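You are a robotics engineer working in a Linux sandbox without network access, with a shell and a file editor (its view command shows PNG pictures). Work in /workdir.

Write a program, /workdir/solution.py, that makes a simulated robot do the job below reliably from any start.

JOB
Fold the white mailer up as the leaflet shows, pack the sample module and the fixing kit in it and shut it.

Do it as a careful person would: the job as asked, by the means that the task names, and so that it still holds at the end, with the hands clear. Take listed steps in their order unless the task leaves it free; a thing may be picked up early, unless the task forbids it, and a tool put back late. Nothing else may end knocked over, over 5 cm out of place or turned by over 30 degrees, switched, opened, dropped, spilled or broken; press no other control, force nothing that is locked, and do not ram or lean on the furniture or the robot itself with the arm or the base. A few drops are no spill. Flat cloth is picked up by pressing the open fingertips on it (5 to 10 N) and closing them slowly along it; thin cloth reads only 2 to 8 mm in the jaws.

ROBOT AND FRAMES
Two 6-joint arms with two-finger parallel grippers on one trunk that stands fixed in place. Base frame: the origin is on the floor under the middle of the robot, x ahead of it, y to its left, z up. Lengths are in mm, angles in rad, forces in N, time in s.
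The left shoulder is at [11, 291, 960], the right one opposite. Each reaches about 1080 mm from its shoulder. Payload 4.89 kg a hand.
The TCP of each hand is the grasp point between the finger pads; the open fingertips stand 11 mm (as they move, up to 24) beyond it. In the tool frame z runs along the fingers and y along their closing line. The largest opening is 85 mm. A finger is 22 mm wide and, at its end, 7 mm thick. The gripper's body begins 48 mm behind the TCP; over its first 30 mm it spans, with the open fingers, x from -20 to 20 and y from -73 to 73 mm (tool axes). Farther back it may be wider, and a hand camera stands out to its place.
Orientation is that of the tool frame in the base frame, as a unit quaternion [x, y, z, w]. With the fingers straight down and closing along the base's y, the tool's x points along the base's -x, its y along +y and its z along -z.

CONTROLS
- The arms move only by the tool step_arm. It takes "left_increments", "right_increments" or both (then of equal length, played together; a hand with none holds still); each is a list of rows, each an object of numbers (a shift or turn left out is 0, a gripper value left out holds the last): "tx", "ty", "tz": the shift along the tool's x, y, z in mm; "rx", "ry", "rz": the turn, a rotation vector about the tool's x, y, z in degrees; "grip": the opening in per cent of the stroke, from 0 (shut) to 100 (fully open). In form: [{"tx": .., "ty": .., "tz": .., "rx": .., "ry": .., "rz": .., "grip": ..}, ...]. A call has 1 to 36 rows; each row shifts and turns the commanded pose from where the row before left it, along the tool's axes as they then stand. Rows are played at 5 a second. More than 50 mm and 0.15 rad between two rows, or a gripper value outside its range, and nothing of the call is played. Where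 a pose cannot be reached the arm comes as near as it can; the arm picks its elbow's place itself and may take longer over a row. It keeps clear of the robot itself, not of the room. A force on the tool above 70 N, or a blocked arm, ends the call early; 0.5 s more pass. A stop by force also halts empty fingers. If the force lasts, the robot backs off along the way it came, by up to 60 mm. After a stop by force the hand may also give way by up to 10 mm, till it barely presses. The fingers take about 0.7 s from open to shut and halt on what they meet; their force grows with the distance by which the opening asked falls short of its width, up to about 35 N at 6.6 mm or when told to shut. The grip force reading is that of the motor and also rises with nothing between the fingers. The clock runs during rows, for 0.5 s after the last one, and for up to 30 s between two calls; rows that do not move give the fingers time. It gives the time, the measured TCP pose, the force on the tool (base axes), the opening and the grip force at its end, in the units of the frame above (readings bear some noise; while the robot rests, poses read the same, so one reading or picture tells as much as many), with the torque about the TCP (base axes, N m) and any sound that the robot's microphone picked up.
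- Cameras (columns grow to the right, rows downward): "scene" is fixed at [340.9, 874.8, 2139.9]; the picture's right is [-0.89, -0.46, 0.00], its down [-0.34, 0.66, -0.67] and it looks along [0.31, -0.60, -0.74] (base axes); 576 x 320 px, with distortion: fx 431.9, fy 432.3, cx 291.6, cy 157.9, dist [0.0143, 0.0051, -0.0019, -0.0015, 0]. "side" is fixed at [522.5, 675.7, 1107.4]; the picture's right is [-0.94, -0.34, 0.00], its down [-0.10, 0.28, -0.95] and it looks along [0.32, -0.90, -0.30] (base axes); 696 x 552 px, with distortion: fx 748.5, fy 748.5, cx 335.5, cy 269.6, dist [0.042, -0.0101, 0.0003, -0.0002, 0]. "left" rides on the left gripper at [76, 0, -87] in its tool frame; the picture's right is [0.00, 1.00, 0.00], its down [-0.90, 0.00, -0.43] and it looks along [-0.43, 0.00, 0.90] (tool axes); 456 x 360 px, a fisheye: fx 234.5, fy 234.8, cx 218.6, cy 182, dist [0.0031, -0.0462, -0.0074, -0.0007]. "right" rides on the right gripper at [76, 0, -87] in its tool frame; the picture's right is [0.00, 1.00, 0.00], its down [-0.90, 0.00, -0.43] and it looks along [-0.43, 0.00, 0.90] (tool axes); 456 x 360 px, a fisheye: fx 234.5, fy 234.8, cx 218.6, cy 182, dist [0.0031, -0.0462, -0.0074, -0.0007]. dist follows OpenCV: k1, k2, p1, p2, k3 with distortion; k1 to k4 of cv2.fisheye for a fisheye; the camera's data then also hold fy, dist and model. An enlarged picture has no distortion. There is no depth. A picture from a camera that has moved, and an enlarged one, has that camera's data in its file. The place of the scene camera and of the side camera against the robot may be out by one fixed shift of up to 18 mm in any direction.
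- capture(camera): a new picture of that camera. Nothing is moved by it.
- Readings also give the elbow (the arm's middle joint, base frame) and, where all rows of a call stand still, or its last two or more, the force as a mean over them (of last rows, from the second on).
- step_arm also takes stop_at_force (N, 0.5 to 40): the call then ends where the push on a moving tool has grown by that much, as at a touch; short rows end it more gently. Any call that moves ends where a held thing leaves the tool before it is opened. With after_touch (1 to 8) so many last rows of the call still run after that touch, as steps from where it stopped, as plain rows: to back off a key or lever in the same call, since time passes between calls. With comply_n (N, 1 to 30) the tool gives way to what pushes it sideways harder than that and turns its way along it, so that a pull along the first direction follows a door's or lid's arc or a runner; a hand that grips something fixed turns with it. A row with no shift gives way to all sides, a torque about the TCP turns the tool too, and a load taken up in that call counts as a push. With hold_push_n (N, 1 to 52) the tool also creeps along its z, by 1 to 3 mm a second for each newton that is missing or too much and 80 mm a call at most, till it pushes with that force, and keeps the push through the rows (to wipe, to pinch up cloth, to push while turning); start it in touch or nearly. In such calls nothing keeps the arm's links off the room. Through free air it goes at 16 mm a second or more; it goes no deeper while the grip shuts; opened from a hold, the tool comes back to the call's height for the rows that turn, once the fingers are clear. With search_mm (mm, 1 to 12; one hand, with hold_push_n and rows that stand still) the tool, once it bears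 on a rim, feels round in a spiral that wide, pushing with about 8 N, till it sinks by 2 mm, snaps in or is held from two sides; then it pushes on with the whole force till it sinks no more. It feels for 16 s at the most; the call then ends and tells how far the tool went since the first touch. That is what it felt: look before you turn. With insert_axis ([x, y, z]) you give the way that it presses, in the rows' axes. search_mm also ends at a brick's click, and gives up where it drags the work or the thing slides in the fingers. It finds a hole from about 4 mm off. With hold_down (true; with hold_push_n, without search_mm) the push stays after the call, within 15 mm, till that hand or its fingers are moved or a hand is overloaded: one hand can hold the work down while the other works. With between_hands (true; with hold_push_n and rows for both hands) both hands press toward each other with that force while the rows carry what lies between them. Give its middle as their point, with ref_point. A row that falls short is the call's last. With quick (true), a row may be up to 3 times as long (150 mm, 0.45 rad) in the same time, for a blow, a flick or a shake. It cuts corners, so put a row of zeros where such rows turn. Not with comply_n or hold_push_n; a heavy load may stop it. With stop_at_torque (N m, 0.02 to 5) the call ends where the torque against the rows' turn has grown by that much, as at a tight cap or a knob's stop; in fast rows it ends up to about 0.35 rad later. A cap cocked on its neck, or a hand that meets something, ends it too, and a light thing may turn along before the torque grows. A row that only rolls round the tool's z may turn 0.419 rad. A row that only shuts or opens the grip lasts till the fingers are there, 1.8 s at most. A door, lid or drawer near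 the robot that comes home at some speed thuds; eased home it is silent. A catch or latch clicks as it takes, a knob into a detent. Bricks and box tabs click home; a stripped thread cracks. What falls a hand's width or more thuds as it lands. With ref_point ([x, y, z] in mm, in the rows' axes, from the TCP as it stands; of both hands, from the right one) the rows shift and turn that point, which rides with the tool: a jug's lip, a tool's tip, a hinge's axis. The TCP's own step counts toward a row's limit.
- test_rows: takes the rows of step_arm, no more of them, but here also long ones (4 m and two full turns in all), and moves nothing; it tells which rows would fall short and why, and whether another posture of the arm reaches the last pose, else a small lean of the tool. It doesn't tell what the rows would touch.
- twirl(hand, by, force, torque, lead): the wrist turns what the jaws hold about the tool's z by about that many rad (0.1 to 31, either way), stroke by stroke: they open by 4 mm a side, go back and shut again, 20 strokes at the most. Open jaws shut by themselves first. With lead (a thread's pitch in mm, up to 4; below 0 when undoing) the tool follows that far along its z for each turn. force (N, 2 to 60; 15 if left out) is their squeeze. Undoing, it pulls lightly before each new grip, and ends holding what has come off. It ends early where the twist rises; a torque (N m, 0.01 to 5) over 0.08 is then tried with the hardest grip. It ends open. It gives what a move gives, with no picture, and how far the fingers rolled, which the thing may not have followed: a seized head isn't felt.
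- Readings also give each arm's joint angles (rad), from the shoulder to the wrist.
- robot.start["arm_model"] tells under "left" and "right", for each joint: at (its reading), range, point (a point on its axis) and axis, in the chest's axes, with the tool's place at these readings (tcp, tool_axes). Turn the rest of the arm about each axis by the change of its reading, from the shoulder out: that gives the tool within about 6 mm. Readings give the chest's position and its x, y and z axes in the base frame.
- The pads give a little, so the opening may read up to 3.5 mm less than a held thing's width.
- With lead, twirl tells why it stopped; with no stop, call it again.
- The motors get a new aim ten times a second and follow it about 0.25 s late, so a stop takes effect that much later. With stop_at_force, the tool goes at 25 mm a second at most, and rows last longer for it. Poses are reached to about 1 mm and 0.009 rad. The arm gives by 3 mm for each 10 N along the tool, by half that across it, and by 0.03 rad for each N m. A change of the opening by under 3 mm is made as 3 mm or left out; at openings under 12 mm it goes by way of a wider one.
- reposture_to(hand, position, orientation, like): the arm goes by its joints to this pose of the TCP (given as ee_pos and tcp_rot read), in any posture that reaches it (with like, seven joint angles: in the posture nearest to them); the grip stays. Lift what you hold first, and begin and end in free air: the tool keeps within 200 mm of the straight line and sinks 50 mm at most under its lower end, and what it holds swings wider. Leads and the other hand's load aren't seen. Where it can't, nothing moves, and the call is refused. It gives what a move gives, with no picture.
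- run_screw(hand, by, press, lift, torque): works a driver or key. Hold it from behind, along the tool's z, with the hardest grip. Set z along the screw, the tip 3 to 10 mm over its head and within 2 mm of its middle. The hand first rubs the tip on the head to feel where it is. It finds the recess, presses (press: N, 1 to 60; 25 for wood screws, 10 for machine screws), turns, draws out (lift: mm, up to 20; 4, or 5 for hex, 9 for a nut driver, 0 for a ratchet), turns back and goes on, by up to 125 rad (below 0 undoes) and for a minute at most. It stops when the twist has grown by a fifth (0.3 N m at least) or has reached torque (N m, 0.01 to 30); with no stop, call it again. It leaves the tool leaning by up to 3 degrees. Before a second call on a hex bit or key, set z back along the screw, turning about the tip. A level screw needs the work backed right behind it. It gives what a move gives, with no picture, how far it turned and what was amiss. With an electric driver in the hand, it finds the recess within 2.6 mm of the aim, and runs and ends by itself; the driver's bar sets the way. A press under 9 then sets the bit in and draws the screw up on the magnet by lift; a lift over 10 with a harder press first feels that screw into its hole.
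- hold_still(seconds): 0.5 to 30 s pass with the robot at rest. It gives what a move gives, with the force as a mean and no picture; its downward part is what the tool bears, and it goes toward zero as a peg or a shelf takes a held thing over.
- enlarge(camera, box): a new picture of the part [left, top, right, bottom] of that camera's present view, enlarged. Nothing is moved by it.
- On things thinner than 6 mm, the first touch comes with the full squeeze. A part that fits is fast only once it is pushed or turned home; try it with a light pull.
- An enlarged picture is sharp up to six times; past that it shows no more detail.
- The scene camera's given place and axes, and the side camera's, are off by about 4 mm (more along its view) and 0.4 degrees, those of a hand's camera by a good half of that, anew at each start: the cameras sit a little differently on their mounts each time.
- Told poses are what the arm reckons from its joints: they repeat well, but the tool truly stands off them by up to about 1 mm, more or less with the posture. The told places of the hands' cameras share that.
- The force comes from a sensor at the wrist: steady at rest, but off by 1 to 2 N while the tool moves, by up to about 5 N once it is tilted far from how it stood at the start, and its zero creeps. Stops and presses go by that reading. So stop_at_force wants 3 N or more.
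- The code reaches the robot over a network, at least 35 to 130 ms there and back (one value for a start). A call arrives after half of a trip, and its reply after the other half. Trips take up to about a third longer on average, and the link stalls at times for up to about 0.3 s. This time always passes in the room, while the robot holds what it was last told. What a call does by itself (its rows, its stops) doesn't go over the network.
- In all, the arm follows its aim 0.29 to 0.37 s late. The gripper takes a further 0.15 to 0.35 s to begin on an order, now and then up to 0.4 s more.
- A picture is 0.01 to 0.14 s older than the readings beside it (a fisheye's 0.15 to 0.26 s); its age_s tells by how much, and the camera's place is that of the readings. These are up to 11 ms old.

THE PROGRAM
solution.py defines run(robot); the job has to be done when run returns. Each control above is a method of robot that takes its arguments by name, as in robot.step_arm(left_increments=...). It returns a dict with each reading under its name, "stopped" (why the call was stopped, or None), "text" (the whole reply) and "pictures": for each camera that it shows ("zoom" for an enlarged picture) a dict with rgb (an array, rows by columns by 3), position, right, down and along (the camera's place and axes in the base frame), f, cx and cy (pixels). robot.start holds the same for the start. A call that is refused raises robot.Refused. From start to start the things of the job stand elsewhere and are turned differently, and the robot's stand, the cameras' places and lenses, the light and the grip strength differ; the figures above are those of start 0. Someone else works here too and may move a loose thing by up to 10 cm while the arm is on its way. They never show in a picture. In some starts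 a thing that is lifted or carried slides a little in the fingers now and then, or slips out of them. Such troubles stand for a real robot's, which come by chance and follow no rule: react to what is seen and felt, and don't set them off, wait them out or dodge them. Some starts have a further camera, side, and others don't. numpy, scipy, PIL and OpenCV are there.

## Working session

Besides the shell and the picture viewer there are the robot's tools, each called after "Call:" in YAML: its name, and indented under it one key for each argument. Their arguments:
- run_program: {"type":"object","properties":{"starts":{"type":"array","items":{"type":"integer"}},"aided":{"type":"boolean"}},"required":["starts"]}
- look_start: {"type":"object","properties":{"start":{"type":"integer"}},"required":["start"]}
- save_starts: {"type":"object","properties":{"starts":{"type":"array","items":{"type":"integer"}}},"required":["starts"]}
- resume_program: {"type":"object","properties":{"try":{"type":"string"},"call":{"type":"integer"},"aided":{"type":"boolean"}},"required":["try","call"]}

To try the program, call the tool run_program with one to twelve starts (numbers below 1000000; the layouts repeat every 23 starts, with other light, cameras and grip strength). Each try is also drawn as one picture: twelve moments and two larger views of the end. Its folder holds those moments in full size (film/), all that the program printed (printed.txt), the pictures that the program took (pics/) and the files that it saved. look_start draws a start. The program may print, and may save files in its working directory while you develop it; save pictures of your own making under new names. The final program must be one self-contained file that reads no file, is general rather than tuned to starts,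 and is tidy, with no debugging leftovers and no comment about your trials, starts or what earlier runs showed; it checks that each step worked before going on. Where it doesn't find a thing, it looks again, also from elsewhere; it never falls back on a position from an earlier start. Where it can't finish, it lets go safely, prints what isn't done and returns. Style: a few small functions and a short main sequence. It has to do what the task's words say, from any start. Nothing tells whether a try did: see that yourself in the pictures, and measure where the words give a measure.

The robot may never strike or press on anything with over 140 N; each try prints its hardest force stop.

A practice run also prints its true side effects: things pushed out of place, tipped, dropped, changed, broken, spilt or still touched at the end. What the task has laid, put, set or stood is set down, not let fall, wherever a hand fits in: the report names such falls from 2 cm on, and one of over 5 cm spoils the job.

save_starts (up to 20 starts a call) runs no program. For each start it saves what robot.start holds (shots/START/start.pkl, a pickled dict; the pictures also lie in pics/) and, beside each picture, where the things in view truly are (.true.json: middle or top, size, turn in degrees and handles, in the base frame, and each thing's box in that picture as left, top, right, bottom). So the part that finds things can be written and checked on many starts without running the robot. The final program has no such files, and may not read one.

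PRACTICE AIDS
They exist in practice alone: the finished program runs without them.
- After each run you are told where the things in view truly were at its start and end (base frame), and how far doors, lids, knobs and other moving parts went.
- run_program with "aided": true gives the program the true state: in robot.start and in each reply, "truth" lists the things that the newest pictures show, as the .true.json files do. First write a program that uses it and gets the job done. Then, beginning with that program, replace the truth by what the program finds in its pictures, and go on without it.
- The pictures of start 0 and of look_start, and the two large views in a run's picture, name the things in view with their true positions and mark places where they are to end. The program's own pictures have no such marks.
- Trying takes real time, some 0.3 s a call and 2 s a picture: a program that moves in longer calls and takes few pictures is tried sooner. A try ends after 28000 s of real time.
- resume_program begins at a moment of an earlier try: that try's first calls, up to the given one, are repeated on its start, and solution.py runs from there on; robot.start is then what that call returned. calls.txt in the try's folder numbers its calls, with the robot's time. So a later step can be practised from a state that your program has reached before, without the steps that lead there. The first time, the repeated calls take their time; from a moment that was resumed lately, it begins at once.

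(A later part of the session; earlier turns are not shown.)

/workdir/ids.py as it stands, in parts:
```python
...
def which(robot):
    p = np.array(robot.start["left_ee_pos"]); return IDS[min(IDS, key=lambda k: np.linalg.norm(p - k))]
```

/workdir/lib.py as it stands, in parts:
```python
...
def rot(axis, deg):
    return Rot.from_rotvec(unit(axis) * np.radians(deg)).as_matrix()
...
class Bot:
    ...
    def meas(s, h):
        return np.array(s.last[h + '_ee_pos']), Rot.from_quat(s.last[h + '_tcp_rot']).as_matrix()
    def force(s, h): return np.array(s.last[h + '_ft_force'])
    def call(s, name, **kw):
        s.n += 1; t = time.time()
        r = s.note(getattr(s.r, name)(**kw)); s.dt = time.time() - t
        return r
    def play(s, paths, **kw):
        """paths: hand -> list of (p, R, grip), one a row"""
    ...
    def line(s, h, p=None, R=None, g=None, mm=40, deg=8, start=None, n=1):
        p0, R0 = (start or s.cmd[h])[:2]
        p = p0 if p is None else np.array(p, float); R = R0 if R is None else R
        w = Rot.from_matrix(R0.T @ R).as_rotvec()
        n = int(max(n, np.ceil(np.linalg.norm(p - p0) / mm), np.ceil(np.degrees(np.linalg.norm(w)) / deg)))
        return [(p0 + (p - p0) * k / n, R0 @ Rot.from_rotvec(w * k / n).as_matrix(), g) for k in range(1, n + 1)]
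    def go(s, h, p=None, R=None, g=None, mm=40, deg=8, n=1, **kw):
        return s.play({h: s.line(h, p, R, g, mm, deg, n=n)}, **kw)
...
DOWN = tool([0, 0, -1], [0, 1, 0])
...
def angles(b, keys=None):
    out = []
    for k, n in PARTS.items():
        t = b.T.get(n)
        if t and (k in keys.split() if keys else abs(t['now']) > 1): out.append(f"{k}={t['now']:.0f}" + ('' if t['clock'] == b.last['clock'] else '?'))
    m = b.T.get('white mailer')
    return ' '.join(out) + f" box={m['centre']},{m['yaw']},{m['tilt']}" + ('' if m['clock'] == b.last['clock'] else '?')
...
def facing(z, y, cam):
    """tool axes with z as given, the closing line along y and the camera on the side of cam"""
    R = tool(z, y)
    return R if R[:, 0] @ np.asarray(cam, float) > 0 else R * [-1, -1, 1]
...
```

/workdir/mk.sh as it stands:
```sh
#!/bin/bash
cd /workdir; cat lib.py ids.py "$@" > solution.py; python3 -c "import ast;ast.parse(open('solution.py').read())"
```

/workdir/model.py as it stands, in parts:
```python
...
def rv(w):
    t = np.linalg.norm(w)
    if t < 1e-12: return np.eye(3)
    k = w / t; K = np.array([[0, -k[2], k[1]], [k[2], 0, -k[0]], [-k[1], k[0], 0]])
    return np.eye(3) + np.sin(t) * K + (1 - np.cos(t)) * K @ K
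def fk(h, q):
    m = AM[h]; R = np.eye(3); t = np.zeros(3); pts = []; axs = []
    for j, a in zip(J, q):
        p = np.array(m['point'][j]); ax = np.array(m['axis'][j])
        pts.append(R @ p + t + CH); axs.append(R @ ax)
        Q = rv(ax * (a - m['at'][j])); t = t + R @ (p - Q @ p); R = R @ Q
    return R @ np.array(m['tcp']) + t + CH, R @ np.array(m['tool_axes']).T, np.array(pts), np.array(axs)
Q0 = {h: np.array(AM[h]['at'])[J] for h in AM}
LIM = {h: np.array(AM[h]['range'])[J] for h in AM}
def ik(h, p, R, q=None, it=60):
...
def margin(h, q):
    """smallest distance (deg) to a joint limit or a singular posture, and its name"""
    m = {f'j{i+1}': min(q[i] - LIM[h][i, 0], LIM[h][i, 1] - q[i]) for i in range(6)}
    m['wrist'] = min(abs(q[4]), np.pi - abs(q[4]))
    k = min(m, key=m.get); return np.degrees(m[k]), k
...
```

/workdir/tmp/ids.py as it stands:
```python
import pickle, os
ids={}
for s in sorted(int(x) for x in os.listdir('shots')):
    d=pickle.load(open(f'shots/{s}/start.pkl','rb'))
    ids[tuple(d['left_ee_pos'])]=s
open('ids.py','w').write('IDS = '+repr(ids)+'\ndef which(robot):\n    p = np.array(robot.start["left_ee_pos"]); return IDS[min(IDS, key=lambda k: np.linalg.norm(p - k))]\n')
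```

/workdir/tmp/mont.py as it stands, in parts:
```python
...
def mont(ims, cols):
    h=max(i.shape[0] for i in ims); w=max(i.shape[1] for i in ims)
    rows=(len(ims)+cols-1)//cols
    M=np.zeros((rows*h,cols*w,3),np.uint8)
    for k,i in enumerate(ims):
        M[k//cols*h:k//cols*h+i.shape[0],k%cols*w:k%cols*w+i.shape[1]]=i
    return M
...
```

View /workdir/start0/pics/000_scene.png

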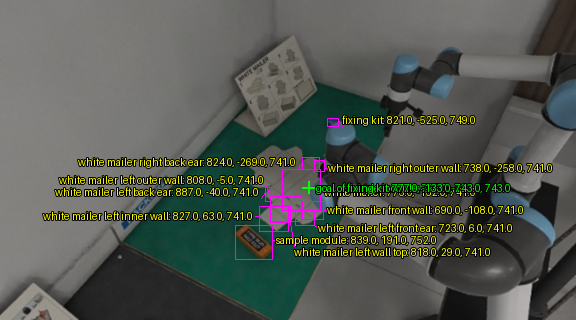

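```bash
cd /workdir && ls pics runs runs/* | head -100; cat exp/e7.py; cat tmp/mont.py tmp/v1.py
```

```text
pics:

runs:
003_start15
004_start1
005_start1
006_start1
006_start24
008_start1
008_start24
008_start47
009_start1
009_start24
010_start1
010_start24
010_start47
011_start1
011_start24
011_start47
012_start24

runs/003_start15:
calls.txt
film
film.png
pics
printed.txt
solution.py
zooms.pkl

runs/004_start1:
calls.txt
film
film.png
out.pkl
pics
printed.txt
solution.py

runs/005_start1:
calls.txt
film
film.png
out.pkl
pics
printed.txt
solution.py

runs/006_start1:
calls.txt
film
film.png
pics
printed.txt
solution.py

runs/006_start24:
calls.txt
film
film.png
pics
printed.txt
solution.py

runs/008_start1:
calls.txt
film
film.png
pics
printed.txt
solution.py

runs/008_start24:
calls.txt
film
film.png
pics
printed.txt
solution.py

runs/008_start47:
calls.txt
film
film.png
pics
printed.txt
solution.py

runs/009_start1:
calls.txt
film
film.png
pics
printed.txt
solution.py

runs/009_start24:
calls.txt
film
film.png
def run(robot):
    b = Bot(robot); t0 = time.time()
    C = np.array([768, -138, 740.]); U = np.array([0, -1., 0]); V = np.array([1., 0, 0])
    W = lambda u, v, z: C + u * U + v * V + z * Z
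    def show(tag):
        print(f"#{b.n} {tag} R={b.force('right')} M={np.array(b.last['right_ft_torque'])*100} w={b.last['right_grip_width']}", angles(b, 'F B'))
    b.call('capture', camera='scene'); show('start')
    b.go('right', b.cmd['right'][0] - 70 * V, mm=15); show('rel')
    b.call('hold_still', seconds=3); show('3s')
    def wall(th, r):
        t = np.radians(th); d = -V * np.cos(t) + Z * np.sin(t); n = V * np.sin(t) + Z * np.cos(t)
        R = facing(-d * np.cos(.6) - U * np.sin(.6), n, U)
        return tip_pose(W(20, -54, 1.5) + r * d, R, (0, 0, 20)), R
    th = b.T['front wall']['now']
    if th < 25: return
    b.go('right', b.cmd['right'][0] + [-30, 0, 40])
    b.go('left', b.cmd['left'][0] + [0, 0, 40]); b.go('left', b.cmd['left'][0] + [-50, 150, 100])
    b.go('right', *wall(th, 95), 35); b.go('right', *wall(th, 42), mm=10); b.go('right', g=0); show('grasped')
    for top in (105, 120, 133, 142):
        b.play({'right': [(*wall(t, 42), None) for t in np.linspace(th, top, int((top - th) / 7) + 2)[1:]]}); show(f'to {top}')
        b.play({'right': [(*wall(t, 42), None) for t in np.linspace(top, top - 28, 5)[1:]]}); show(f'back {top - 28}')
        b.go('right', g=70); show('open')
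        th = b.T['front wall']['now']
        b.go('right', *wall(th, 42)); show('free')
        if top > 140: b.call('hold_still', seconds=15); show('15s')
        else: b.go('right', g=0)
    print('real', time.time() - t0)
import pickle, numpy as np, cv2, sys
def mont(ims, cols):
    h=max(i.shape[0] for i in ims); w=max(i.shape[1] for i in ims)
    rows=(len(ims)+cols-1)//cols
    M=np.zeros((rows*h,cols*w,3),np.uint8)
    for k,i in enumerate(ims):
        M[k//cols*h:k//cols*h+i.shape[0],k%cols*w:k%cols*w+i.shape[1]]=i
    return M
if __name__=='__main__':
  for cam,sc in (('scene',0.8),('side',0.6)):
    ims=[]
    for s in range(23):
        d=pickle.load(open(f'shots/{s}/start.pkl','rb'))
        if cam not in d['pictures']: continue
        im=d['pictures'][cam]['rgb'][:,:,::-1].copy()
        im=cv2.resize(im,None,fx=sc,fy=sc,interpolation=cv2.INTER_AREA)
        cv2.putText(im,str(s),(5,20),0,0.7,(0,255,255),2)
        ims.append(im)
    cv2.imwrite(f'tmp/m_{cam}.png',mont(ims,4))
import sys; sys.path.insert(0,'tmp'); sys.path.insert(0,'.')
from mont import mont
from lib import *
o=pickle.load(open('runs/004_start1/out.pkl','rb'))
def rect(pic,O,A,B,ra,rb,s):
    a=np.arange(ra[0],ra[1],1/s); b=np.arange(rb[0],rb[1],np.sign(rb[1]-rb[0])/s)
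    P=O+a[None,:,None]*A+b[:,None,None]*B
    m=project(pic,P).astype(np.float32)
    im=cv2.remap(pic['rgb'][:,:,::-1].copy(),m[...,0],m[...,1],cv2.INTER_CUBIC)
    return im,a,b
def grid(im,a,b,st):
    im=(np.clip((im/255.)**0.6,0,1)*255).astype(np.uint8)
    for v in np.arange(np.ceil(a.min()/st)*st,a.max(),st):
        x=int(np.argmin(abs(a-v))); im[::4,x]=(0,0,255); cv2.putText(im,'%d'%v,(x+1,10),0,.35,(0,255,255),1)
    for v in np.arange(np.ceil(b.min()/st)*st,b.max(),st):
        y=int(np.argmin(abs(b-v))); im[y,::4]=(0,0,255); cv2.putText(im,'%d'%v,(0,y-1),0,.35,(0,255,255),1)
    return im
if __name__=='__main__':
  ims=[]
  for k in ('x100','x50','x0','y0'):
    pic,(p,R),w=o[k]
    A=R[:,1] if k[0]=='x' else R[:,0]
    im,a,b=rect(pic,p,A,R[:,2],(-110,110),(-170,40),3.2)
    ims.append(grid(im,a,b,20))
  cv2.imwrite('tmp/a.png',mont(ims,2))
  ims=[]
  for k in ('top0','top1','top2'):
    im,a,b=rect(o[k],np.array([764,-138,743.]),np.array([0,-1,0]),np.array([1,0,0]),(-250,250),(300,-130),2)
    ims.append(im)
  cv2.imwrite('tmp/b.png',mont([o[k]['rgb'][:,:,::-1] for k in ('top0','top1','top2')],3))
```

```bash
cd /workdir && ls shots/0 shots/0/pics; python3 -c "
import json
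d=json.load(open('shots/0/pics/000_side.true.json'))
for t in d: print(t)
" | cut -c1-420
```

```text
shots/0:
pics
start.pkl

shots/0/pics:
000_left.json
000_left.png
000_left.true.json
000_right.json
000_right.png
000_right.true.json
000_scene.json
000_scene.png
000_scene.true.json
000_side.json
000_side.png
000_side.true.json
time_s
things
```

```bash
cd /workdir && python3 -c "
import json
d=json.load(open('shots/0/pics/000_side.true.json'))
for t in d['things']: print(t)
" | cut -c1-520; ls runs/003_start15/pics; cat runs/003_start15/calls.txt | cut -c1-150
```

```text
{'name': 'white mailer', 'centre': [773.0, -132.0, 741.0], 'size': [196.0, 108.0, 3.0], 'yaw': -105.0, 'tilt': 0, 'foot_top_z': [740.0, 743.0], 'box': [270, 308, 430, 381]}
{'name': 'sample module', 'centre': [839.0, 191.0, 752.0], 'size': [142.0, 54.0, 24.0], 'yaw': 164.0, 'tilt': 0, 'foot_top_z': [740.0, 764.0], 'box': [88, 409, 249, 511]}
{'name': 'white mailer inside', 'top': [777.0, -133.0, 743.0], 'size': [152.0, 81.0], 'yaw': -105.0}
{'name': 'fixing kit', 'centre': [821.0, -525.0, 749.0], 'size': [80.0, 38.0, 18.0], 'yaw': -15.0, 'tilt': 0, 'foot_top_z': [740.0, 758.0], 'box': [373, 237, 425, 260]}
{'name': 'white mailer left front ear', 'centre': [723.0, 6.0, 741.0], 'handles': [[732.0, 22.0, 741.0]], 'moves': 'turns', 'axis': [0.96, -0.27, 0.0], 'pivot': [715.0, -17.0, 741.0], 'now': -0.0, 'shut_open': [90.0, 0.0], 'box': [325, 379, 396, 410]}
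{'name': 'white mailer right front ear', 'centre': [660.0, -223.0, 741.0], 'handles': [[659.0, -242.0, 741.0]], 'moves': 'turns', 'axis': [-0.96, 0.27, 0.0], 'pivot': [664.0, -200.0, 741.0], 'now': -0.0, 'shut_open': [90.0, 0.0], 'box': [432, 315, 481, 336]}
{'name': 'white mailer right inner wall', 'centre': [719.0, -326.0, 741.0], 'handles': [[713.0, -350.0, 741.0]], 'moves': 'turns', 'axis': [-0.96, 0.27, 0.0], 'pivot': [728.0, -295.0, 741.0], 'now': 0.0, 'shut_open': [90.0, 0.0], 'box': [390, 283, 471, 310]}
{'name': 'white mailer right wall top', 'centre': [729.0, -292.0, 741.0], 'moves': 'turns', 'axis': [-0.96, 0.27, 0.0], 'pivot': [730.0, -289.0, 741.0], 'now': 0.0, 'shut_open': [90.0, 0.0], 'box': [387, 293, 453, 310]}
{'name': 'white mailer right outer wall', 'centre': [738.0, -258.0, 741.0], 'moves': 'turns', 'axis': [-0.96, 0.27, 0.0], 'pivot': [747.0, -226.0, 741.0], 'now': -0.0, 'shut_open': [90.0, 0.0], 'box': [361, 294, 454, 326]}
{'name': 'white mailer front wall', 'centre': [690.0, -108.0, 741.0], 'moves': 'turns', 'axis': [0.27, 0.96, 0.0], 'pivot': [721.0, -117.0, 741.0], 'now': 0.0, 'shut_open': [90.0, 0.0], 'box': [347, 326, 475, 396]}
{'name': 'white mailer left outer wall', 'centre': [808.0, -5.0, 741.0], 'moves': 'turns', 'axis': [0.96, -0.27, 0.0], 'pivot': [800.0, -37.0, 741.0], 'now': -0.0, 'shut_open': [90.0, 0.0], 'box': [229, 355, 345, 405]}
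{'name': 'white mailer left wall top', 'centre': [818.0, 29.0, 741.0], 'moves': 'turns', 'axis': [0.96, -0.27, 0.0], 'pivot': [817.0, 26.0, 741.0], 'now': 0.0, 'shut_open': [90.0, 0.0], 'box': [229, 376, 307, 406]}
{'name': 'white mailer left inner wall', 'centre': [827.0, 63.0, 741.0], 'handles': [[834.0, 87.0, 741.0]], 'moves': 'turns', 'axis': [0.96, -0.27, 0.0], 'pivot': [819.0, 32.0, 741.0], 'now': 0.0, 'shut_open': [90.0, 0.0], 'box': [188, 378, 303, 431]}
{'name': 'white mailer right back ear', 'centre': [824.0, -269.0, 741.0], 'handles': [[815.0, -285.0, 741.0]], 'moves': 'turns', 'axis': [-0.96, 0.27, 0.0], 'pivot': [832.0, -246.0, 741.0], 'now': 0.0, 'shut_open': [90.0, 0.0], 'box': [323, 292, 375, 308]}
{'name': 'white mailer left back ear', 'centre': [887.0, -40.0, 741.0], 'handles': [[888.0, -21.0, 741.0]], 'moves': 'turns', 'axis': [0.96, -0.27, 0.0], 'pivot': [883.0, -63.0, 741.0], 'now': 0.0, 'shut_open': [90.0, 0.0], 'box': [212, 342, 269, 370]}
000_left.json
000_left.png
000_right.json
000_right.png
000_scene.json
000_scene.png
000_side.json
000_side.png
001_zoom.json
001_zoom.png
002_zoom.json
002_zoom.png
003_zoom.json
003_zoom.png
004_zoom.json
004_zoom.png
005_zoom.json
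005_zoom.png
006_zoom.json
006_zoom.png
007_zoom.json
007_zoom.png
008_zoom.json
008_zoom.png
009_zoom.json
009_zoom.png
1 0.1 s enlarge
2 0.1 s enlarge
3 0.2 s enlarge
4 0.3 s enlarge
5 0.3 s enlarge
6 0.4 s enlarge
7 0.5 s enlarge
8 0.6 s enlarge
9 0.7 s enlarge
```

```bash
cd /workdir && python3 -c "
import cv2,sys
sys.path.insert(0,'tmp')
from mont import mont
ims=[cv2.resize(cv2.imread(f'runs/003_start15/pics/00{i}_zoom.png'),None,fx=.45,fy=.45,interpolation=cv2.INTER_AREA) for i in range(1,10)]
cv2.imwrite('tmp/a.png',mont(ims,3))"
```

```text
(no output)
```

View /workdir/tmp/a.png

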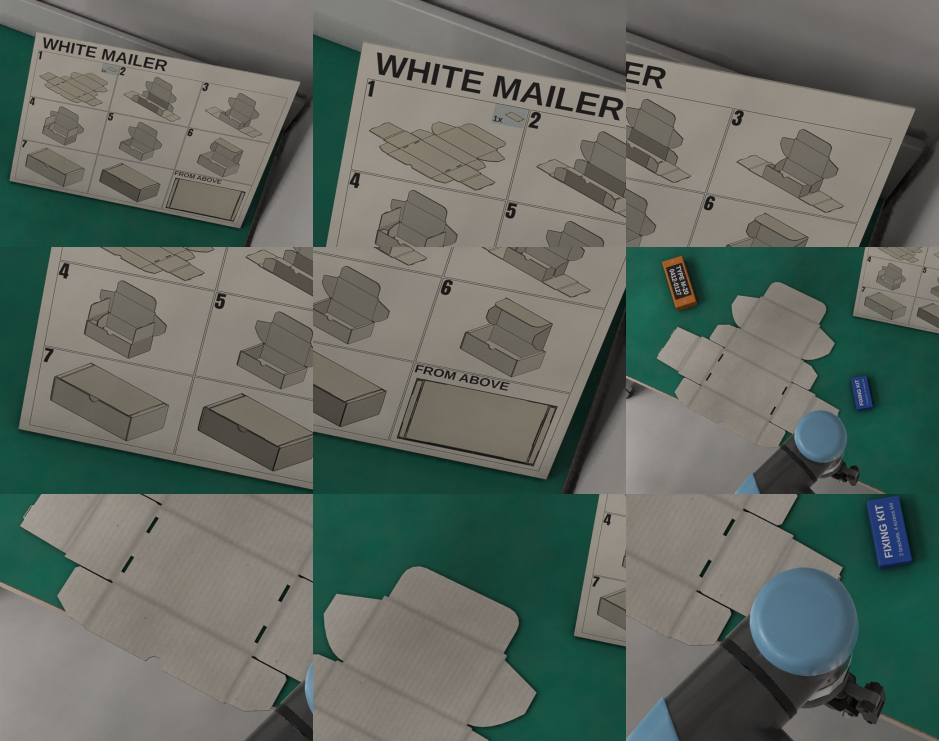

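```bash
cd /workdir && cat > tmp/truth.py <<'E'
import json,glob
def truth(s):
    T={}
    for f in glob.glob(f'/workdir/shots/{s}/pics/*.true.json'):
        for t in json.load(open(f))['things']: T[t['name']]=t
    return T
if __name__=='__main__':
  for s in range(23):
    T=truth(s); f=lambda n: (lambda t:'%4d %4d %4d'%(t['centre'][0],t['centre'][1],t['yaw']) if t else '   ?    ?    ?')(T.get(n))
    print('%2d'%s,'|',f('white mailer'),'|',f('sample module'),'|',f('fixing kit'),'|',[(n,t.get('centre')) for n,t in T.items() if 'mailer' not in n and n not in('sample module','fixing kit')])
E
python3 tmp/truth.py; cat tmp/geo.py | head -40; cat runs/012_start24/printed.txt | tail -12
```

```text
 0 |  773 -132 -105 |  839  191  164 |  821 -525  -15 | []
 1 |  764 -138  -90 |  703  187   27 |  701 -578   -1 | []
 2 |  756 -184 -145 |  797  119    9 |  720 -522 -136 | []
 3 |  811 -299  -44 |  891   26  -71 |  809 -572   79 | []
 4 |  751 -179 -104 |  943   43  130 |  866 -547 -166 | []
 5 |  748 -117 -119 |  736  232   58 |  780 -526   64 | []
 6 |  805 -339  144 |  766   71   78 |  844 -679 -167 | []
 7 |  782 -325  -90 |  734   75  -88 |  775 -654  -19 | []
 8 |  734 -214 -124 |  892  115  141 |  784 -622  123 | []
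 9 |  734 -257 -104 |  763  150  -73 |  880 -574 -149 | []
10 |  789 -267 -159 |  710   47  -87 |  733 -574 -141 | []
11 |  763 -333  -98 |  753  108  148 |  752 -655  143 | []
12 |  757 -203 -129 |  770   97  112 |  811 -511   19 | []
13 |  779 -307   -9 |  716  166   96 |  717 -532   -8 | []
14 |  703 -163  -90 |  874  105  149 |  879 -492  165 | []
15 |  694 -191  -94 |  867   90 -136 |  787 -461   34 | []
16 |  786 -188 -141 |  741  179    2 |  734 -501  134 | []
17 |  769 -137 -152 |  712  162  145 |  739 -482  -42 | []
18 |  761 -199  -79 |  840   96 -158 |  670 -591  -16 | []
19 |  795 -124 -105 |  904  220 -173 |  785 -642   28 | []
20 |  760 -234 -111 |  802  128 -179 |  860 -541    0 | []
21 |  786 -284 -101 |  870   48 -154 |  763 -605  122 | []
22 |  852 -341   39 |  889  206 -161 |  705 -621   -3 | []
import json, glob, numpy as np, collections
acc=collections.defaultdict(list)
cnt=collections.Counter()
for s in range(40):
    T={}
    for f in glob.glob(f'shots/{s}/pics/*.true.json'):
        th=json.load(open(f))['things']; cnt[len(th)]+=1
        for t in th: T[t['name']]=t
    m=T['white mailer']; c=np.array(m['centre'])
    a=T['white mailer right inner wall']['centre'] if 'white mailer right inner wall' in T else None
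    b=T['white mailer left inner wall']['centre'] if 'white mailer left inner wall' in T else None
    y=np.radians(m['yaw'])
    if a and b: y=np.arctan2(a[1]-b[1],a[0]-b[0])
    R=np.array([[np.cos(y),-np.sin(y),0],[np.sin(y),np.cos(y),0],[0,0,1]])
    for n,t in T.items():
        if 'pivot' in t:
            acc[n].append(np.r_[(t['centre']-c)@R,(t['pivot']-c)@R,((t['handles'][0]-c)@R if 'handles' in t else np.zeros(3)), t['shut_open']])
        elif 'top' in t: acc[n].append((t['top']-c)@R)
np.set_printoptions(precision=1,suppress=True,linewidth=200)
for n,v in sorted(acc.items()): print(n,len(v),np.mean(v,0))
print(cnt)
#17 open R=[ 1.6 -1.1 -1.4] M=[23. 21. 12.] w=59.7 F=59 B=0 box=[776.0, -139.0, 742.0],-90.0,0
#18 free R=[ 1.4 -0.5 -1.5] M=[17.  8. 17.] w=59.7 F=59 B=0 box=[776.0, -139.0, 742.0],-90.0,0
#20 to 133 R=[ 2.4 -4.1  5. ] M=[ 24.  11. -10.] w=3.0 F=132 B=-0 box=[765.0, -140.0, 741.0],-90.0,0
#21 back 105 R=[-1.1 -4.1  7.5] M=[36. 40. 10.] w=3.0 F=106 B=-0 box=[765.0, -140.0, 742.0],-90.0,0
#22 open R=[ 1.2 -1.3 -1.1] M=[27. 23.  8.] w=59.7 F=72 B=-0 box=[772.0, -141.0, 741.0],-90.0,0
#23 free R=[ 1.7 -0.1 -1.3] M=[12. 16. 15.] w=59.3 F=67 B=-0 box=[772.0, -141.0, 742.0],-90.0,0
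#25 to 142 R=[ 1.2 -2.1  5.5] M=[ 18. -31. -14.] w=3.0 F=140 B=0 box=[767.0, -141.0, 742.0],-90.0,0
#26 back 114 R=[ 0.7 -3.3  2.5] M=[27. 27.  7.] w=2.7 F=114 B=-0 box=[766.0, -141.0, 741.0],-90.0,0
#27 open R=[ 1.3 -1.6 -0.7] M=[27. 24.  3.] w=59.3 F=81 B=0 box=[773.0, -142.0, 741.0],-89.0,0
#28 free R=[ 2.2 -0.8 -1.9] M=[24. 22. 19.] w=59.3 F=73 B=-0 box=[773.0, -142.0, 741.0],-89.0,0
#29 15s R=[ 1.8 -0.5 -1.7] M=[19. 19. 15.] w=59.3 F=73 B=-0 box=[773.0, -142.0, 741.0],-89.0,0
real 152.4696409702301
```

```bash
cd /workdir && cat > exp/e8.py <<'E'
def run(robot):
    b = Bot(robot); k = which(robot)
    C = np.array([764, -138, 740.]); U = np.array([0, -1., 0]); V = np.array([1., 0, 0])
    W = lambda u, v, z: C + u * U + v * V + z * Z
    h = 'right'
    def show(tag):
        print(f"#{b.n} {tag} F={b.force(h)} Mz={b.last[h+'_ft_torque'][2]} p={b.meas(h)[0]}", angles(b))
    b.go('left', b.cmd['left'][0] + [-50, 250, 0])
    b.call('capture', camera='scene'); show('start')
    N, v = {24: (5, 0), 47: (15, 0), 70: (10, 85)}[k]
    R = rot(Z, 45) @ DOWN
    b.go(h, W(0, v, 60), R, 100); b.go(h, W(0, v, 20))
    b.go(h, W(0, v, 5), mm=2, stop_at_force=4); show('touch')
    p = b.cmd[h][0]
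    b.play({h: [(p, R, None)] * 3}, hold_push_n=N); b.cmd[h] = b.meas(h); show('press')
    p = b.cmd[h][0]
    b.play({h: b.line(h, p + [-60, 0, 0], mm=10)}, hold_push_n=N); b.cmd[h] = b.meas(h); show('slid')
    for i in range(2):
        b.play({h: b.line(h, None, rot(Z, -45) @ b.cmd[h][1], deg=4)}, hold_push_n=N); b.cmd[h] = b.meas(h); show('turned')
    b.play({h: b.line(h, b.cmd[h][0] + [-50, 0, 0], mm=10)}, hold_push_n=N); b.cmd[h] = b.meas(h); show('slid')
    b.go(h, b.cmd[h][0] + [0, 0, 40]); show('up')
E
./mk.sh exp/e8.py
```

```text
(no output)
```

Call:
run_program:
  starts: [24,47,70]
  aided: true

```text
start 24: the program ran to its end; ended at 20 s after 11 calls; force stops 0; side effects: none; picture: runs/013_start24/film.png
truly, at the start (base frame, mm): white mailer middle [764.0, -138.0, 741.0], turned -90.0 degrees; sample module middle [703.0, 186.0, 752.0], turned 27.0 degrees; white mailer inside top [768.0, -138.0, 743.0], turned -90.0 degrees; fixing kit middle [701.0, -578.0, 749.0], turned -1.0 degrees; white mailer right inner wall middle [763.0, -340.0, 741.0], turned to 0.0 degrees (shut 90.0, open 0.0); white mailer left front ear middle [679.0, -19.0, 741.0], turned to -0.0 degrees (shut 90.0, open 0.0); white mailer right wall top middle [763.0, -305.0, 741.0], turned to 0.0 degrees (shut 90.0, open 0.0); white mailer right front ear middle [678.0, -257.0, 741.0], turned to -0.0 degrees (shut 90.0, open 0.0); white mailer left inner wall middle [765.0, 64.0, 741.0], turned to 0.0 degrees (shut 90.0, open 0.0); white mailer left wall top middle [765.0, 29.0, 741.0], turned to 0.0 degrees (shut 90.0, open 0.0); white mailer right outer wall middle [763.0, -269.0, 741.0], turned to -0.0 degrees (shut 90.0, open 0.0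); white mailer left outer wall middle [764.0, -7.0, 741.0], turned to -0.0 degrees (shut 90.0, open 0.0)
truly, at the end (base frame, mm): white mailer middle [763.0, -138.0, 742.0], turned -90.0 degrees; sample module middle [703.0, 186.0, 752.0], turned 27.0 degrees; white mailer inside top [767.0, -138.0, 743.0], turned -90.0 degrees; fixing kit middle [701.0, -578.0, 749.0], turned -1.0 degrees; white mailer front wall middle [677.0, -138.0, 742.0], turned to 0.0 degrees (shut 90.0, open 0.0); white mailer left front ear middle [679.0, -19.0, 742.0], turned to 0.0 degrees (shut 90.0, open 0.0); white mailer right front ear middle [678.0, -257.0, 742.0], turned to 0.0 degrees (shut 90.0, open 0.0); white mailer left outer wall middle [764.0, -7.0, 742.0], turned to 0.0 degrees (shut 90.0, open 0.0); white mailer right outer wall middle [763.0, -269.0, 742.0], turned to 0.0 degrees (shut 90.0, open 0.0); white mailer back wall middle [850.0, -139.0, 742.0], turned to -0.0 degrees (shut 90.0, open 0.0); white mailer left wall top middle [765.0, 29.0, 742.0], turned to -0.0 degrees (shut 90.0, open 0.0); white mailer right wall top middle [762.0, -305.0, 742.0], turned to -0.0 degrees (shut 90.0, open 0.0); white mailer left back ear middle [849.0, -20.0, 742.0], turned to 0.0 degrees (shut 90.0, open 0.0); white mailer right back ear middle [848.0, -258.0, 742.0], turned to 0.0 degrees (shut 90.0, open 0.0); white mailer left inner wall middle [765.0, 64.0, 742.0], turned to -0.0 degrees (shut 90.0, open 0.0); white mailer right inner wall middle [762.0, -340.0, 742.0], turned to -0.0 degrees (shut 90.0, open 0.0)
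truly, parts that move: white mailer right inner wall turns from 90 (shut) to 0 (open) degrees: 0 at the start, 0 to 0 on the way, -0 at the end; white mailer left front ear turns from 90 (shut) to 0 (open) degrees: -0 at the start, -0 to -0 on the way, 0 at the end; white mailer right wall top turns from 90 (shut) to 0 (open) degrees: 0 at the start, 0 to 0 on the way, -0 at the end; white mailer right front ear turns from 90 (shut) to 0 (open) degrees: -0 at the start, -0 to -0 on the way, 0 at the end; white mailer left inner wall turns from 90 (shut) to 0 (open) degrees: 0 at the start, 0 to 0 on the way, -0 at the end; white mailer left wall top turns from 90 (shut) to 0 (open) degrees: 0 at the start, 0 to 0 on the way, -0 at the end; white mailer right outer wall turns from 90 (shut) to 0 (open) degrees: -0 at the start, -0 to -0 on the way, 0 at the end; white mailer left outer wall turns from 90 (shut) to 0 (open) degrees: -0 at the start, -0 to -0 on the way, 0 at the end
#2 start F=[0.3 0.4 0.4] Mz=-0.01 p=[ 606.9 -515.  1039.2]  box=[764.0, -138.0, 741.0],-90.0,0
#5 touch F=[0.1 0.  1.1] Mz=0.0 p=[ 763.7 -137.4  753.3]  box=[764.0, -138.0, 741.0],-90.0,0
#6 press F=[-0.8 -0.4  4.5] Mz=-0.08 p=[ 763.8 -137.3  753.2]  box=[764.0, -138.0, 741.0],-90.0,0
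#7 slid F=[3.7 0.3 5.5] Mz=0.03 p=[ 704.5 -136.9  753. ]  box=[764.0, -138.0, 741.0],-90.0,0
#8 turned F=[-1.1  0.3  4.4] Mz=0.1 p=[ 703.9 -136.9  753.3]  box=[764.0, -138.0, 742.0],-90.0,0
#9 turned F=[-0.1 -0.3  3.8] Mz=0.09 p=[ 703.8 -136.7  753.2]  box=[764.0, -138.0, 741.0],-90.0,0
#10 slid F=[ 1.9 -0.4  3.5] Mz=-0.08 p=[ 653.9 -137.1  753. ]  box=[763.0, -138.0, 741.0],-90.0,0
#11 up F=[ 0.7 -0.2  0.6] Mz=-0.02 p=[ 653.9 -136.5  792. ]  box=[763.0, -138.0, 742.0],-90.0,0

start 47: the program crashed; ended at 21 s after 11 calls; force stops 0; side effects: none; picture: runs/013_start47/film.png
truly, at the start (base frame, mm): white mailer middle [764.0, -138.0, 741.0], turned -90.0 degrees; sample module middle [703.0, 187.0, 752.0], turned 27.0 degrees; white mailer inside top [768.0, -138.0, 743.0], turned -90.0 degrees; fixing kit middle [701.0, -578.0, 749.0], turned -1.0 degrees; white mailer left front ear middle [679.0, -19.0, 741.0], turned to -0.0 degrees (shut 90.0, open 0.0); white mailer right front ear middle [678.0, -256.0, 741.0], turned to -0.0 degrees (shut 90.0, open 0.0); white mailer left inner wall middle [765.0, 64.0, 741.0], turned to 0.0 degrees (shut 90.0, open 0.0); white mailer left wall top middle [765.0, 29.0, 741.0], turned to 0.0 degrees (shut 90.0, open 0.0); white mailer right inner wall middle [763.0, -340.0, 741.0], turned to 0.0 degrees (shut 90.0, open 0.0); white mailer left outer wall middle [764.0, -7.0, 741.0], turned to -0.0 degrees (shut 90.0, open 0.0); white mailer right wall top middle [763.0, -305.0, 741.0], turned to 0.0 degrees (shut 90.0, open 0.0); white mailer front wall middle [678.0, -137.0, 741.0], turned to 0.0 degrees (shut 90.0, open 0.0); white mailer right outer wall middle [763.0, -269.0, 741.0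], turned to -0.0 degrees (shut 90.0, open 0.0)
truly, at the end (base frame, mm): white mailer middle [757.0, -138.0, 742.0], turned -91.0 degrees; sample module middle [703.0, 187.0, 752.0], turned 27.0 degrees; white mailer inside top [761.0, -139.0, 743.0], turned -91.0 degrees; fixing kit middle [701.0, -578.0, 749.0], turned -1.0 degrees; white mailer front wall middle [671.0, -137.0, 741.0], turned to 0.0 degrees (shut 90.0, open 0.0); white mailer right front ear middle [670.0, -255.0, 742.0], turned to 0.1 degrees (shut 90.0, open 0.0); white mailer left front ear middle [675.0, -18.0, 742.0], turned to 0.0 degrees (shut 90.0, open 0.0); white mailer right outer wall middle [754.0, -269.0, 742.0], turned to 0.0 degrees (shut 90.0, open 0.0); white mailer left outer wall middle [760.0, -8.0, 742.0], turned to 0.3 degrees (shut 90.0, open 0.0); white mailer back wall middle [844.0, -140.0, 742.0], turned to -0.0 degrees (shut 90.0, open 0.0); white mailer right wall top middle [754.0, -305.0, 742.0], turned to -0.0 degrees (shut 90.0, open 0.0); white mailer left wall top middle [761.0, 28.0, 742.0], turned to -0.0 degrees (shut 90.0, open 0.0); white mailer right back ear middle [840.0, -259.0, 742.0], turned to 0.0 degrees (shut 90.0, open 0.0); white mailer left back ear middle [845.0, -22.0, 742.0], turned to 0.0 degrees (shut 90.0, open 0.0); white mailer right inner wall middle [753.0, -341.0, 742.0], turned to -0.0 degrees (shut 90.0, open 0.0); white mailer left inner wall middle [762.0, 64.0, 742.0], turned to -0.0 degrees (shut 90.0, open 0.0)
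truly, parts that move: white mailer left front ear turns from 90 (shut) to 0 (open) degrees: -0 at the start, -0 to -0 on the way, 0 at the end; white mailer right front ear turns from 90 (shut) to 0 (open) degrees: -0 at the start, -0 to 0.1 on the way, 0.1 at the end; white mailer left inner wall turns from 90 (shut) to 0 (open) degrees: 0 at the start, 0 to 0 on the way, -0 at the end; white mailer left wall top turns from 90 (shut) to 0 (open) degrees: 0 at the start, 0 to 0 on the way, -0 at the end; white mailer right inner wall turns from 90 (shut) to 0 (open) degrees: 0 at the start, 0 to 0 on the way, -0 at the end; white mailer left outer wall turns from 90 (shut) to 0 (open) degrees: -0 at the start, -0 to 0.3 on the way, 0.3 at the end; white mailer right wall top turns from 90 (shut) to 0 (open) degrees: 0 at the start, 0 to 0 on the way, -0 at the end; white mailer front wall turns from 90 (shut) to 0 (open) degrees: 0 at the start, 0 to 0 on the way, 0 at the end
#2 start F=[-0.3  0.6  0. ] Mz=-0.01 p=[ 540.4 -423.5 1065.4]  box=[764.0, -138.0, 741.0],-90.0,0
#5 touch F=[-0.6  0.1  1.3] Mz=0.0 p=[ 763.2 -137.6  754.1]  box=[764.0, -138.0, 741.0],-90.0,0
#6 press F=[-5.3 -1.4 14.7] Mz=0.02 p=[ 763.3 -137.7  753.8]  box=[764.0, -138.0, 741.0],-90.0,0
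#7 slid F=[ 9.9  1.3 15. ] Mz=0.18 p=[ 708.3 -137.4  752.9]  box=[758.0, -138.0, 741.0],-91.0,0
#8 turned F=[-2.2  3.  12.9] Mz=0.29 p=[ 703.8 -136.2  751. ]  box=[757.0, -138.0, 741.0],-91.0,0
#9 turned F=[ 0.   3.6 12.7] Mz=0.22 p=[ 704.1 -136.2  746.5]  box=[757.0, -138.0, 741.0],-91.0,0
#10 slid F=[ 7.4 -0.6 12.7] Mz=-0.01 p=[ 657.  -137.2  747.1]  box=[757.0, -138.0, 742.0],-91.0,0
STOP stopped in row 1 (right hand): the held thing left the tool; the commanded pose is now the measured one

start 70: the program crashed; ended at 22 s after 11 calls; force stops 0; side effects: none; picture: runs/013_start70/film.png
truly, at the start (base frame, mm): white mailer middle [764.0, -138.0, 741.0], turned -90.0 degrees; sample module middle [703.0, 186.0, 752.0], turned 27.0 degrees; white mailer inside top [768.0, -138.0, 743.0], turned -90.0 degrees; fixing kit middle [701.0, -578.0, 749.0], turned -1.0 degrees; white mailer left front ear middle [679.0, -19.0, 741.0], turned to -0.0 degrees (shut 90.0, open 0.0); white mailer right inner wall middle [763.0, -340.0, 741.0], turned to 0.0 degrees (shut 90.0, open 0.0); white mailer right wall top middle [763.0, -305.0, 741.0], turned to 0.0 degrees (shut 90.0, open 0.0); white mailer right front ear middle [678.0, -257.0, 741.0], turned to -0.0 degrees (shut 90.0, open 0.0); white mailer left inner wall middle [765.0, 64.0, 741.0], turned to 0.0 degrees (shut 90.0, open 0.0); white mailer left wall top middle [765.0, 29.0, 741.0], turned to 0.0 degrees (shut 90.0, open 0.0); white mailer left outer wall middle [764.0, -7.0, 741.0], turned to -0.0 degrees (shut 90.0, open 0.0); white mailer right outer wall middle [763.0, -269.0, 741.0], turned to -0.0 degrees (shut 90.0, open 0.0); white mailer front wall middle [678.0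, -138.0, 741.0], turned to 0.0 degrees (shut 90.0, open 0.0); white mailer right back ear middle [848.0, -257.0, 741.0], turned to 0.0 degrees (shut 90.0, open 0.0)
truly, at the end (base frame, mm): white mailer middle [763.0, -138.0, 742.0], turned -91.0 degrees; sample module middle [703.0, 186.0, 752.0], turned 27.0 degrees; white mailer inside top [767.0, -138.0, 743.0], turned -91.0 degrees; fixing kit middle [701.0, -578.0, 749.0], turned -1.0 degrees; white mailer front wall middle [677.0, -137.0, 742.0], turned to 0.1 degrees (shut 90.0, open 0.0); white mailer back wall middle [850.0, -139.0, 741.0], turned to 0.0 degrees (shut 90.0, open 0.0); white mailer left outer wall middle [764.0, -7.0, 742.0], turned to 0.2 degrees (shut 90.0, open 0.0); white mailer right outer wall middle [762.0, -269.0, 742.0], turned to 0.0 degrees (shut 90.0, open 0.0); white mailer left front ear middle [679.0, -18.0, 742.0], turned to 0.0 degrees (shut 90.0, open 0.0); white mailer right front ear middle [677.0, -256.0, 742.0], turned to 0.0 degrees (shut 90.0, open 0.0); white mailer left back ear middle [849.0, -20.0, 742.0], turned to 0.0 degrees (shut 90.0, open 0.0); white mailer right back ear middle [847.0, -258.0, 742.0], turned to 0.0 degrees (shut 90.0, open 0.0); white mailer left wall top middle [765.0, 29.0, 742.0], turned to -0.0 degrees (shut 90.0, open 0.0); white mailer right wall top middle [761.0, -305.0, 742.0], turned to 0.0 degrees (shut 90.0, open 0.0); white mailer lid middle [934.0, -140.0, 742.0], turned to 0.0 degrees (shut 90.0, open 0.0); white mailer left inner wall middle [765.0, 64.0, 742.0], turned to -0.0 degrees (shut 90.0, open 0.0)
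truly, parts that move: white mailer left front ear turns from 90 (shut) to 0 (open) degrees: -0 at the start, -0 to -0 on the way, 0 at the end; white mailer right inner wall turns from 90 (shut) to 0 (open) degrees: 0 at the start, 0 to 0 on the way, -0 at the end; white mailer right wall top turns from 90 (shut) to 0 (open) degrees: 0 at the start, 0 to 0 on the way, 0 at the end; white mailer right front ear turns from 90 (shut) to 0 (open) degrees: -0 at the start, -0 to -0 on the way, 0 at the end; white mailer left inner wall turns from 90 (shut) to 0 (open) degrees: 0 at the start, 0 to 0 on the way, -0 at the end; white mailer left wall top turns from 90 (shut) to 0 (open) degrees: 0 at the start, 0 to 0 on the way, -0 at the end; white mailer left outer wall turns from 90 (shut) to 0 (open) degrees: -0 at the start, -0 to 0.2 on the way, 0.2 at the end; white mailer right outer wall turns from 90 (shut) to 0 (open) degrees: -0 at the start, -0 to -0 on the way, 0 at the end
#2 start F=[-0.4  0.4 -0.2] Mz=0.02 p=[ 632.4 -483.9 1055. ]  box=[764.0, -138.0, 741.0],-90.0,0
#5 touch F=[-0.4 -0.2  1.5] Mz=0.01 p=[ 849.4 -137.2  753.8]  box=[764.0, -138.0, 741.0],-90.0,0
#6 press F=[-1.  -0.4 10.7] Mz=-0.01 p=[ 849.5 -136.9  753.6]  box=[764.0, -138.0, 741.0],-90.0,0
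#7 slid F=[5.8 1.2 9.9] Mz=0.15 p=[ 791.8 -137.3  752.9]  box=[763.0, -138.0, 741.0],-90.0,0
#8 turned F=[-0.8  0.4  9.4] Mz=0.26 p=[ 790.  -136.8  751.3]  box=[763.0, -138.0, 741.0],-91.0,0
#9 turned F=[-1.8  1.7  9.6] Mz=0.22 p=[ 789.8 -135.8  749.4]  box=[763.0, -138.0, 741.0],-91.0,0
#10 slid F=[ 6.  -0.6 10.1] Mz=-0.1 p=[ 742.3 -137.7  750.5]  box=[763.0, -138.0, 741.0],-91.0,0
STOP stopped in row 1 (right hand): the held thing left the tool; the commanded pose is now the measured one
```

```bash
cd /workdir
cat > tmp/k1.py <<'E'
import sys; sys.path.insert(0,'.')
from model import *
from lib import tool, facing, unit, Z, DOWN
np.set_printoptions(precision=0,suppress=True)
print({h:np.degrees(LIM[h]).tolist() for h in LIM}, np.degrees(Q0['left']),np.degrees(Q0['right']))
X=np.array([1.,0,0]);Y=np.array([0,1.,0])
def track(h,poses,q=None):
    p0,R0,_,_=fk(h,Q0[h] if q is None else q); worst=(999,''); err=0
    for i,(p,R) in enumerate(poses):
        w=Rot.from_matrix(R0.T@R).as_rotvec(); n=int(max(np.linalg.norm(p-p0)/40,np.linalg.norm(w)/.14))+1
        for k in range(1,n+1):
            q,e=ik(h,p0+(p-p0)*k/n,R0@rv(w*k/n),q); err=max(err,e); worst=min(worst,margin(h,q))
        p0,R0=p,R
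    return q,round(err),(round(worst[0]),worst[1])
for xe in (565,630):
 for yc in (0,-120):
  C=np.array([xe+45,yc,741.5])
  for wall,out in (('B',-Y),('F',Y)):
    for h in ('left','right'):
        def g(th):
            t=np.radians(th); d=out*np.cos(t)+Z*np.sin(t); n=np.cross(X,d)
            R=facing(X*np.cos(.17)-d*np.sin(.17),n,d)
            return C+out*54+d*48-X*77-R[:,2]*24,R
        q,e,m=track(h,[g(90)]+[g(t) for t in (45,0)]); q0=q
        q,e2,m2=track(h,[g(t) for t in (45,90,132)],q)
        print(xe,yc,wall,h,e,m,e2,m2,np.degrees(q0),np.degrees(q))
E
python3 tmp/k1.py
```

```text
{'left': [[-170.00001556208605, 170.00001556208605], [-94.99984017946129, 112.00007091878793], [2.000195662801704, 164.00000153147607], [-66.0001543367098, 273.000065434959], [-170.00001556208605, 170.00001556208605], [-175.00021824019274, 175.00021824019274]], 'right': [[-170.00001556208605, 170.00001556208605], [-94.99984017946129, 112.00007091878793], [2.000195662801704, 164.00000153147607], [-66.0001543367098, 273.000065434959], [-170.00001556208605, 170.00001556208605], [-175.00021824019274, 175.00021824019274]]} [ 21.  19.  83. 102.  90.  21.] [ -5.  -1. 108. 107.  90.  -5.]
565 0 B left 88 (0, 'j6') 279 (0, 'j6') [ 57.  85.  70. 245. 157.  90.] [ 46.  70. 106. 257. 129. 175.]
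565 0 B right 90 (0, 'j4') 197 (0, 'j4') [ 29.  82. 114. 273. 110. -90.] [  47.   70.  104.  252.  143. -175.]
565 0 F left 522 (0, 'j4') 283 (0, 'j4') [ 11.  94. 110. 273.  67. 175.] [ 47.  70. 104. 252. 143. 147.]
565 0 F right 497 (0, 'j6') 197 (0, 'j6') [  57.   85.   70.  245.  157. -175.] [  46.   70.  106.  257.  129. -132.]
565 -120 B left 106 (0, 'j6') 290 (0, 'j6') [ 62.  96.  37. 224. 162.  90.] [ 55.  73.  87. 240. 138. 175.]
565 -120 B right 265 (0, 'j4') 215 (0, 'j4') [  5.  93. 128. 273.  85. -90.] [  35.   71.  119.  271.  131. -175.]
565 -120 F left 497 (0, 'j6') 294 (0, 'j6') [ 44.  80.  99. 269. 125. 175.] [ 56.  73.  86. 234. 151. 151.]
565 -120 F right 497 (0, 'j6') 216 (0, 'j4') [  49.   81.   91.  262.  149. -175.] [  32.   72.  121.  273.  116. -134.]
630 0 B left 78 (0, 'j6') 274 (0, 'j6') [ 52.  87.  64. 241. 152.  90.] [ 41.  71. 100. 252. 124. 175.]
630 0 B right 36 (0, 'j4') 206 (0, 'j6') [ 25.  81. 108. 273. 105. -90.] [  42.   71.   99.  249.  138. -175.]
630 0 F left 507 (0, 'j4') 278 (0, 'j4') [ 19.  84. 107. 273.  91. 175.] [ 42.  71.  99. 249. 138. 146.]
630 0 F right 497 (0, 'j6') 209 (0, 'j6') [  52.   87.   64.  241.  152. -175.] [  41.   71.  100.  252.  124. -133.]
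630 -120 B left 93 (0, 'j6') 283 (0, 'j6') [ 58. 101.  27. 218. 157.  90.] [ 50.  75.  82. 237. 133. 175.]
630 -120 B right 139 (0, 'j4') 221 (0, 'j4') [  4.  85. 118. 273.  84. -90.] [  29.   70.  113.  265.  126. -175.]
630 -120 F left 497 (0, 'j6') 288 (0, 'j6') [ 39.  80.  93. 264. 119. 175.] [ 51.  75.  80. 232. 147. 149.]
630 -120 F right 497 (0, 'j6') 224 (0, 'j6') [  44.   81.   86.  257.  143. -175.] [  27.   70.  115.  267.  110. -135.]
```

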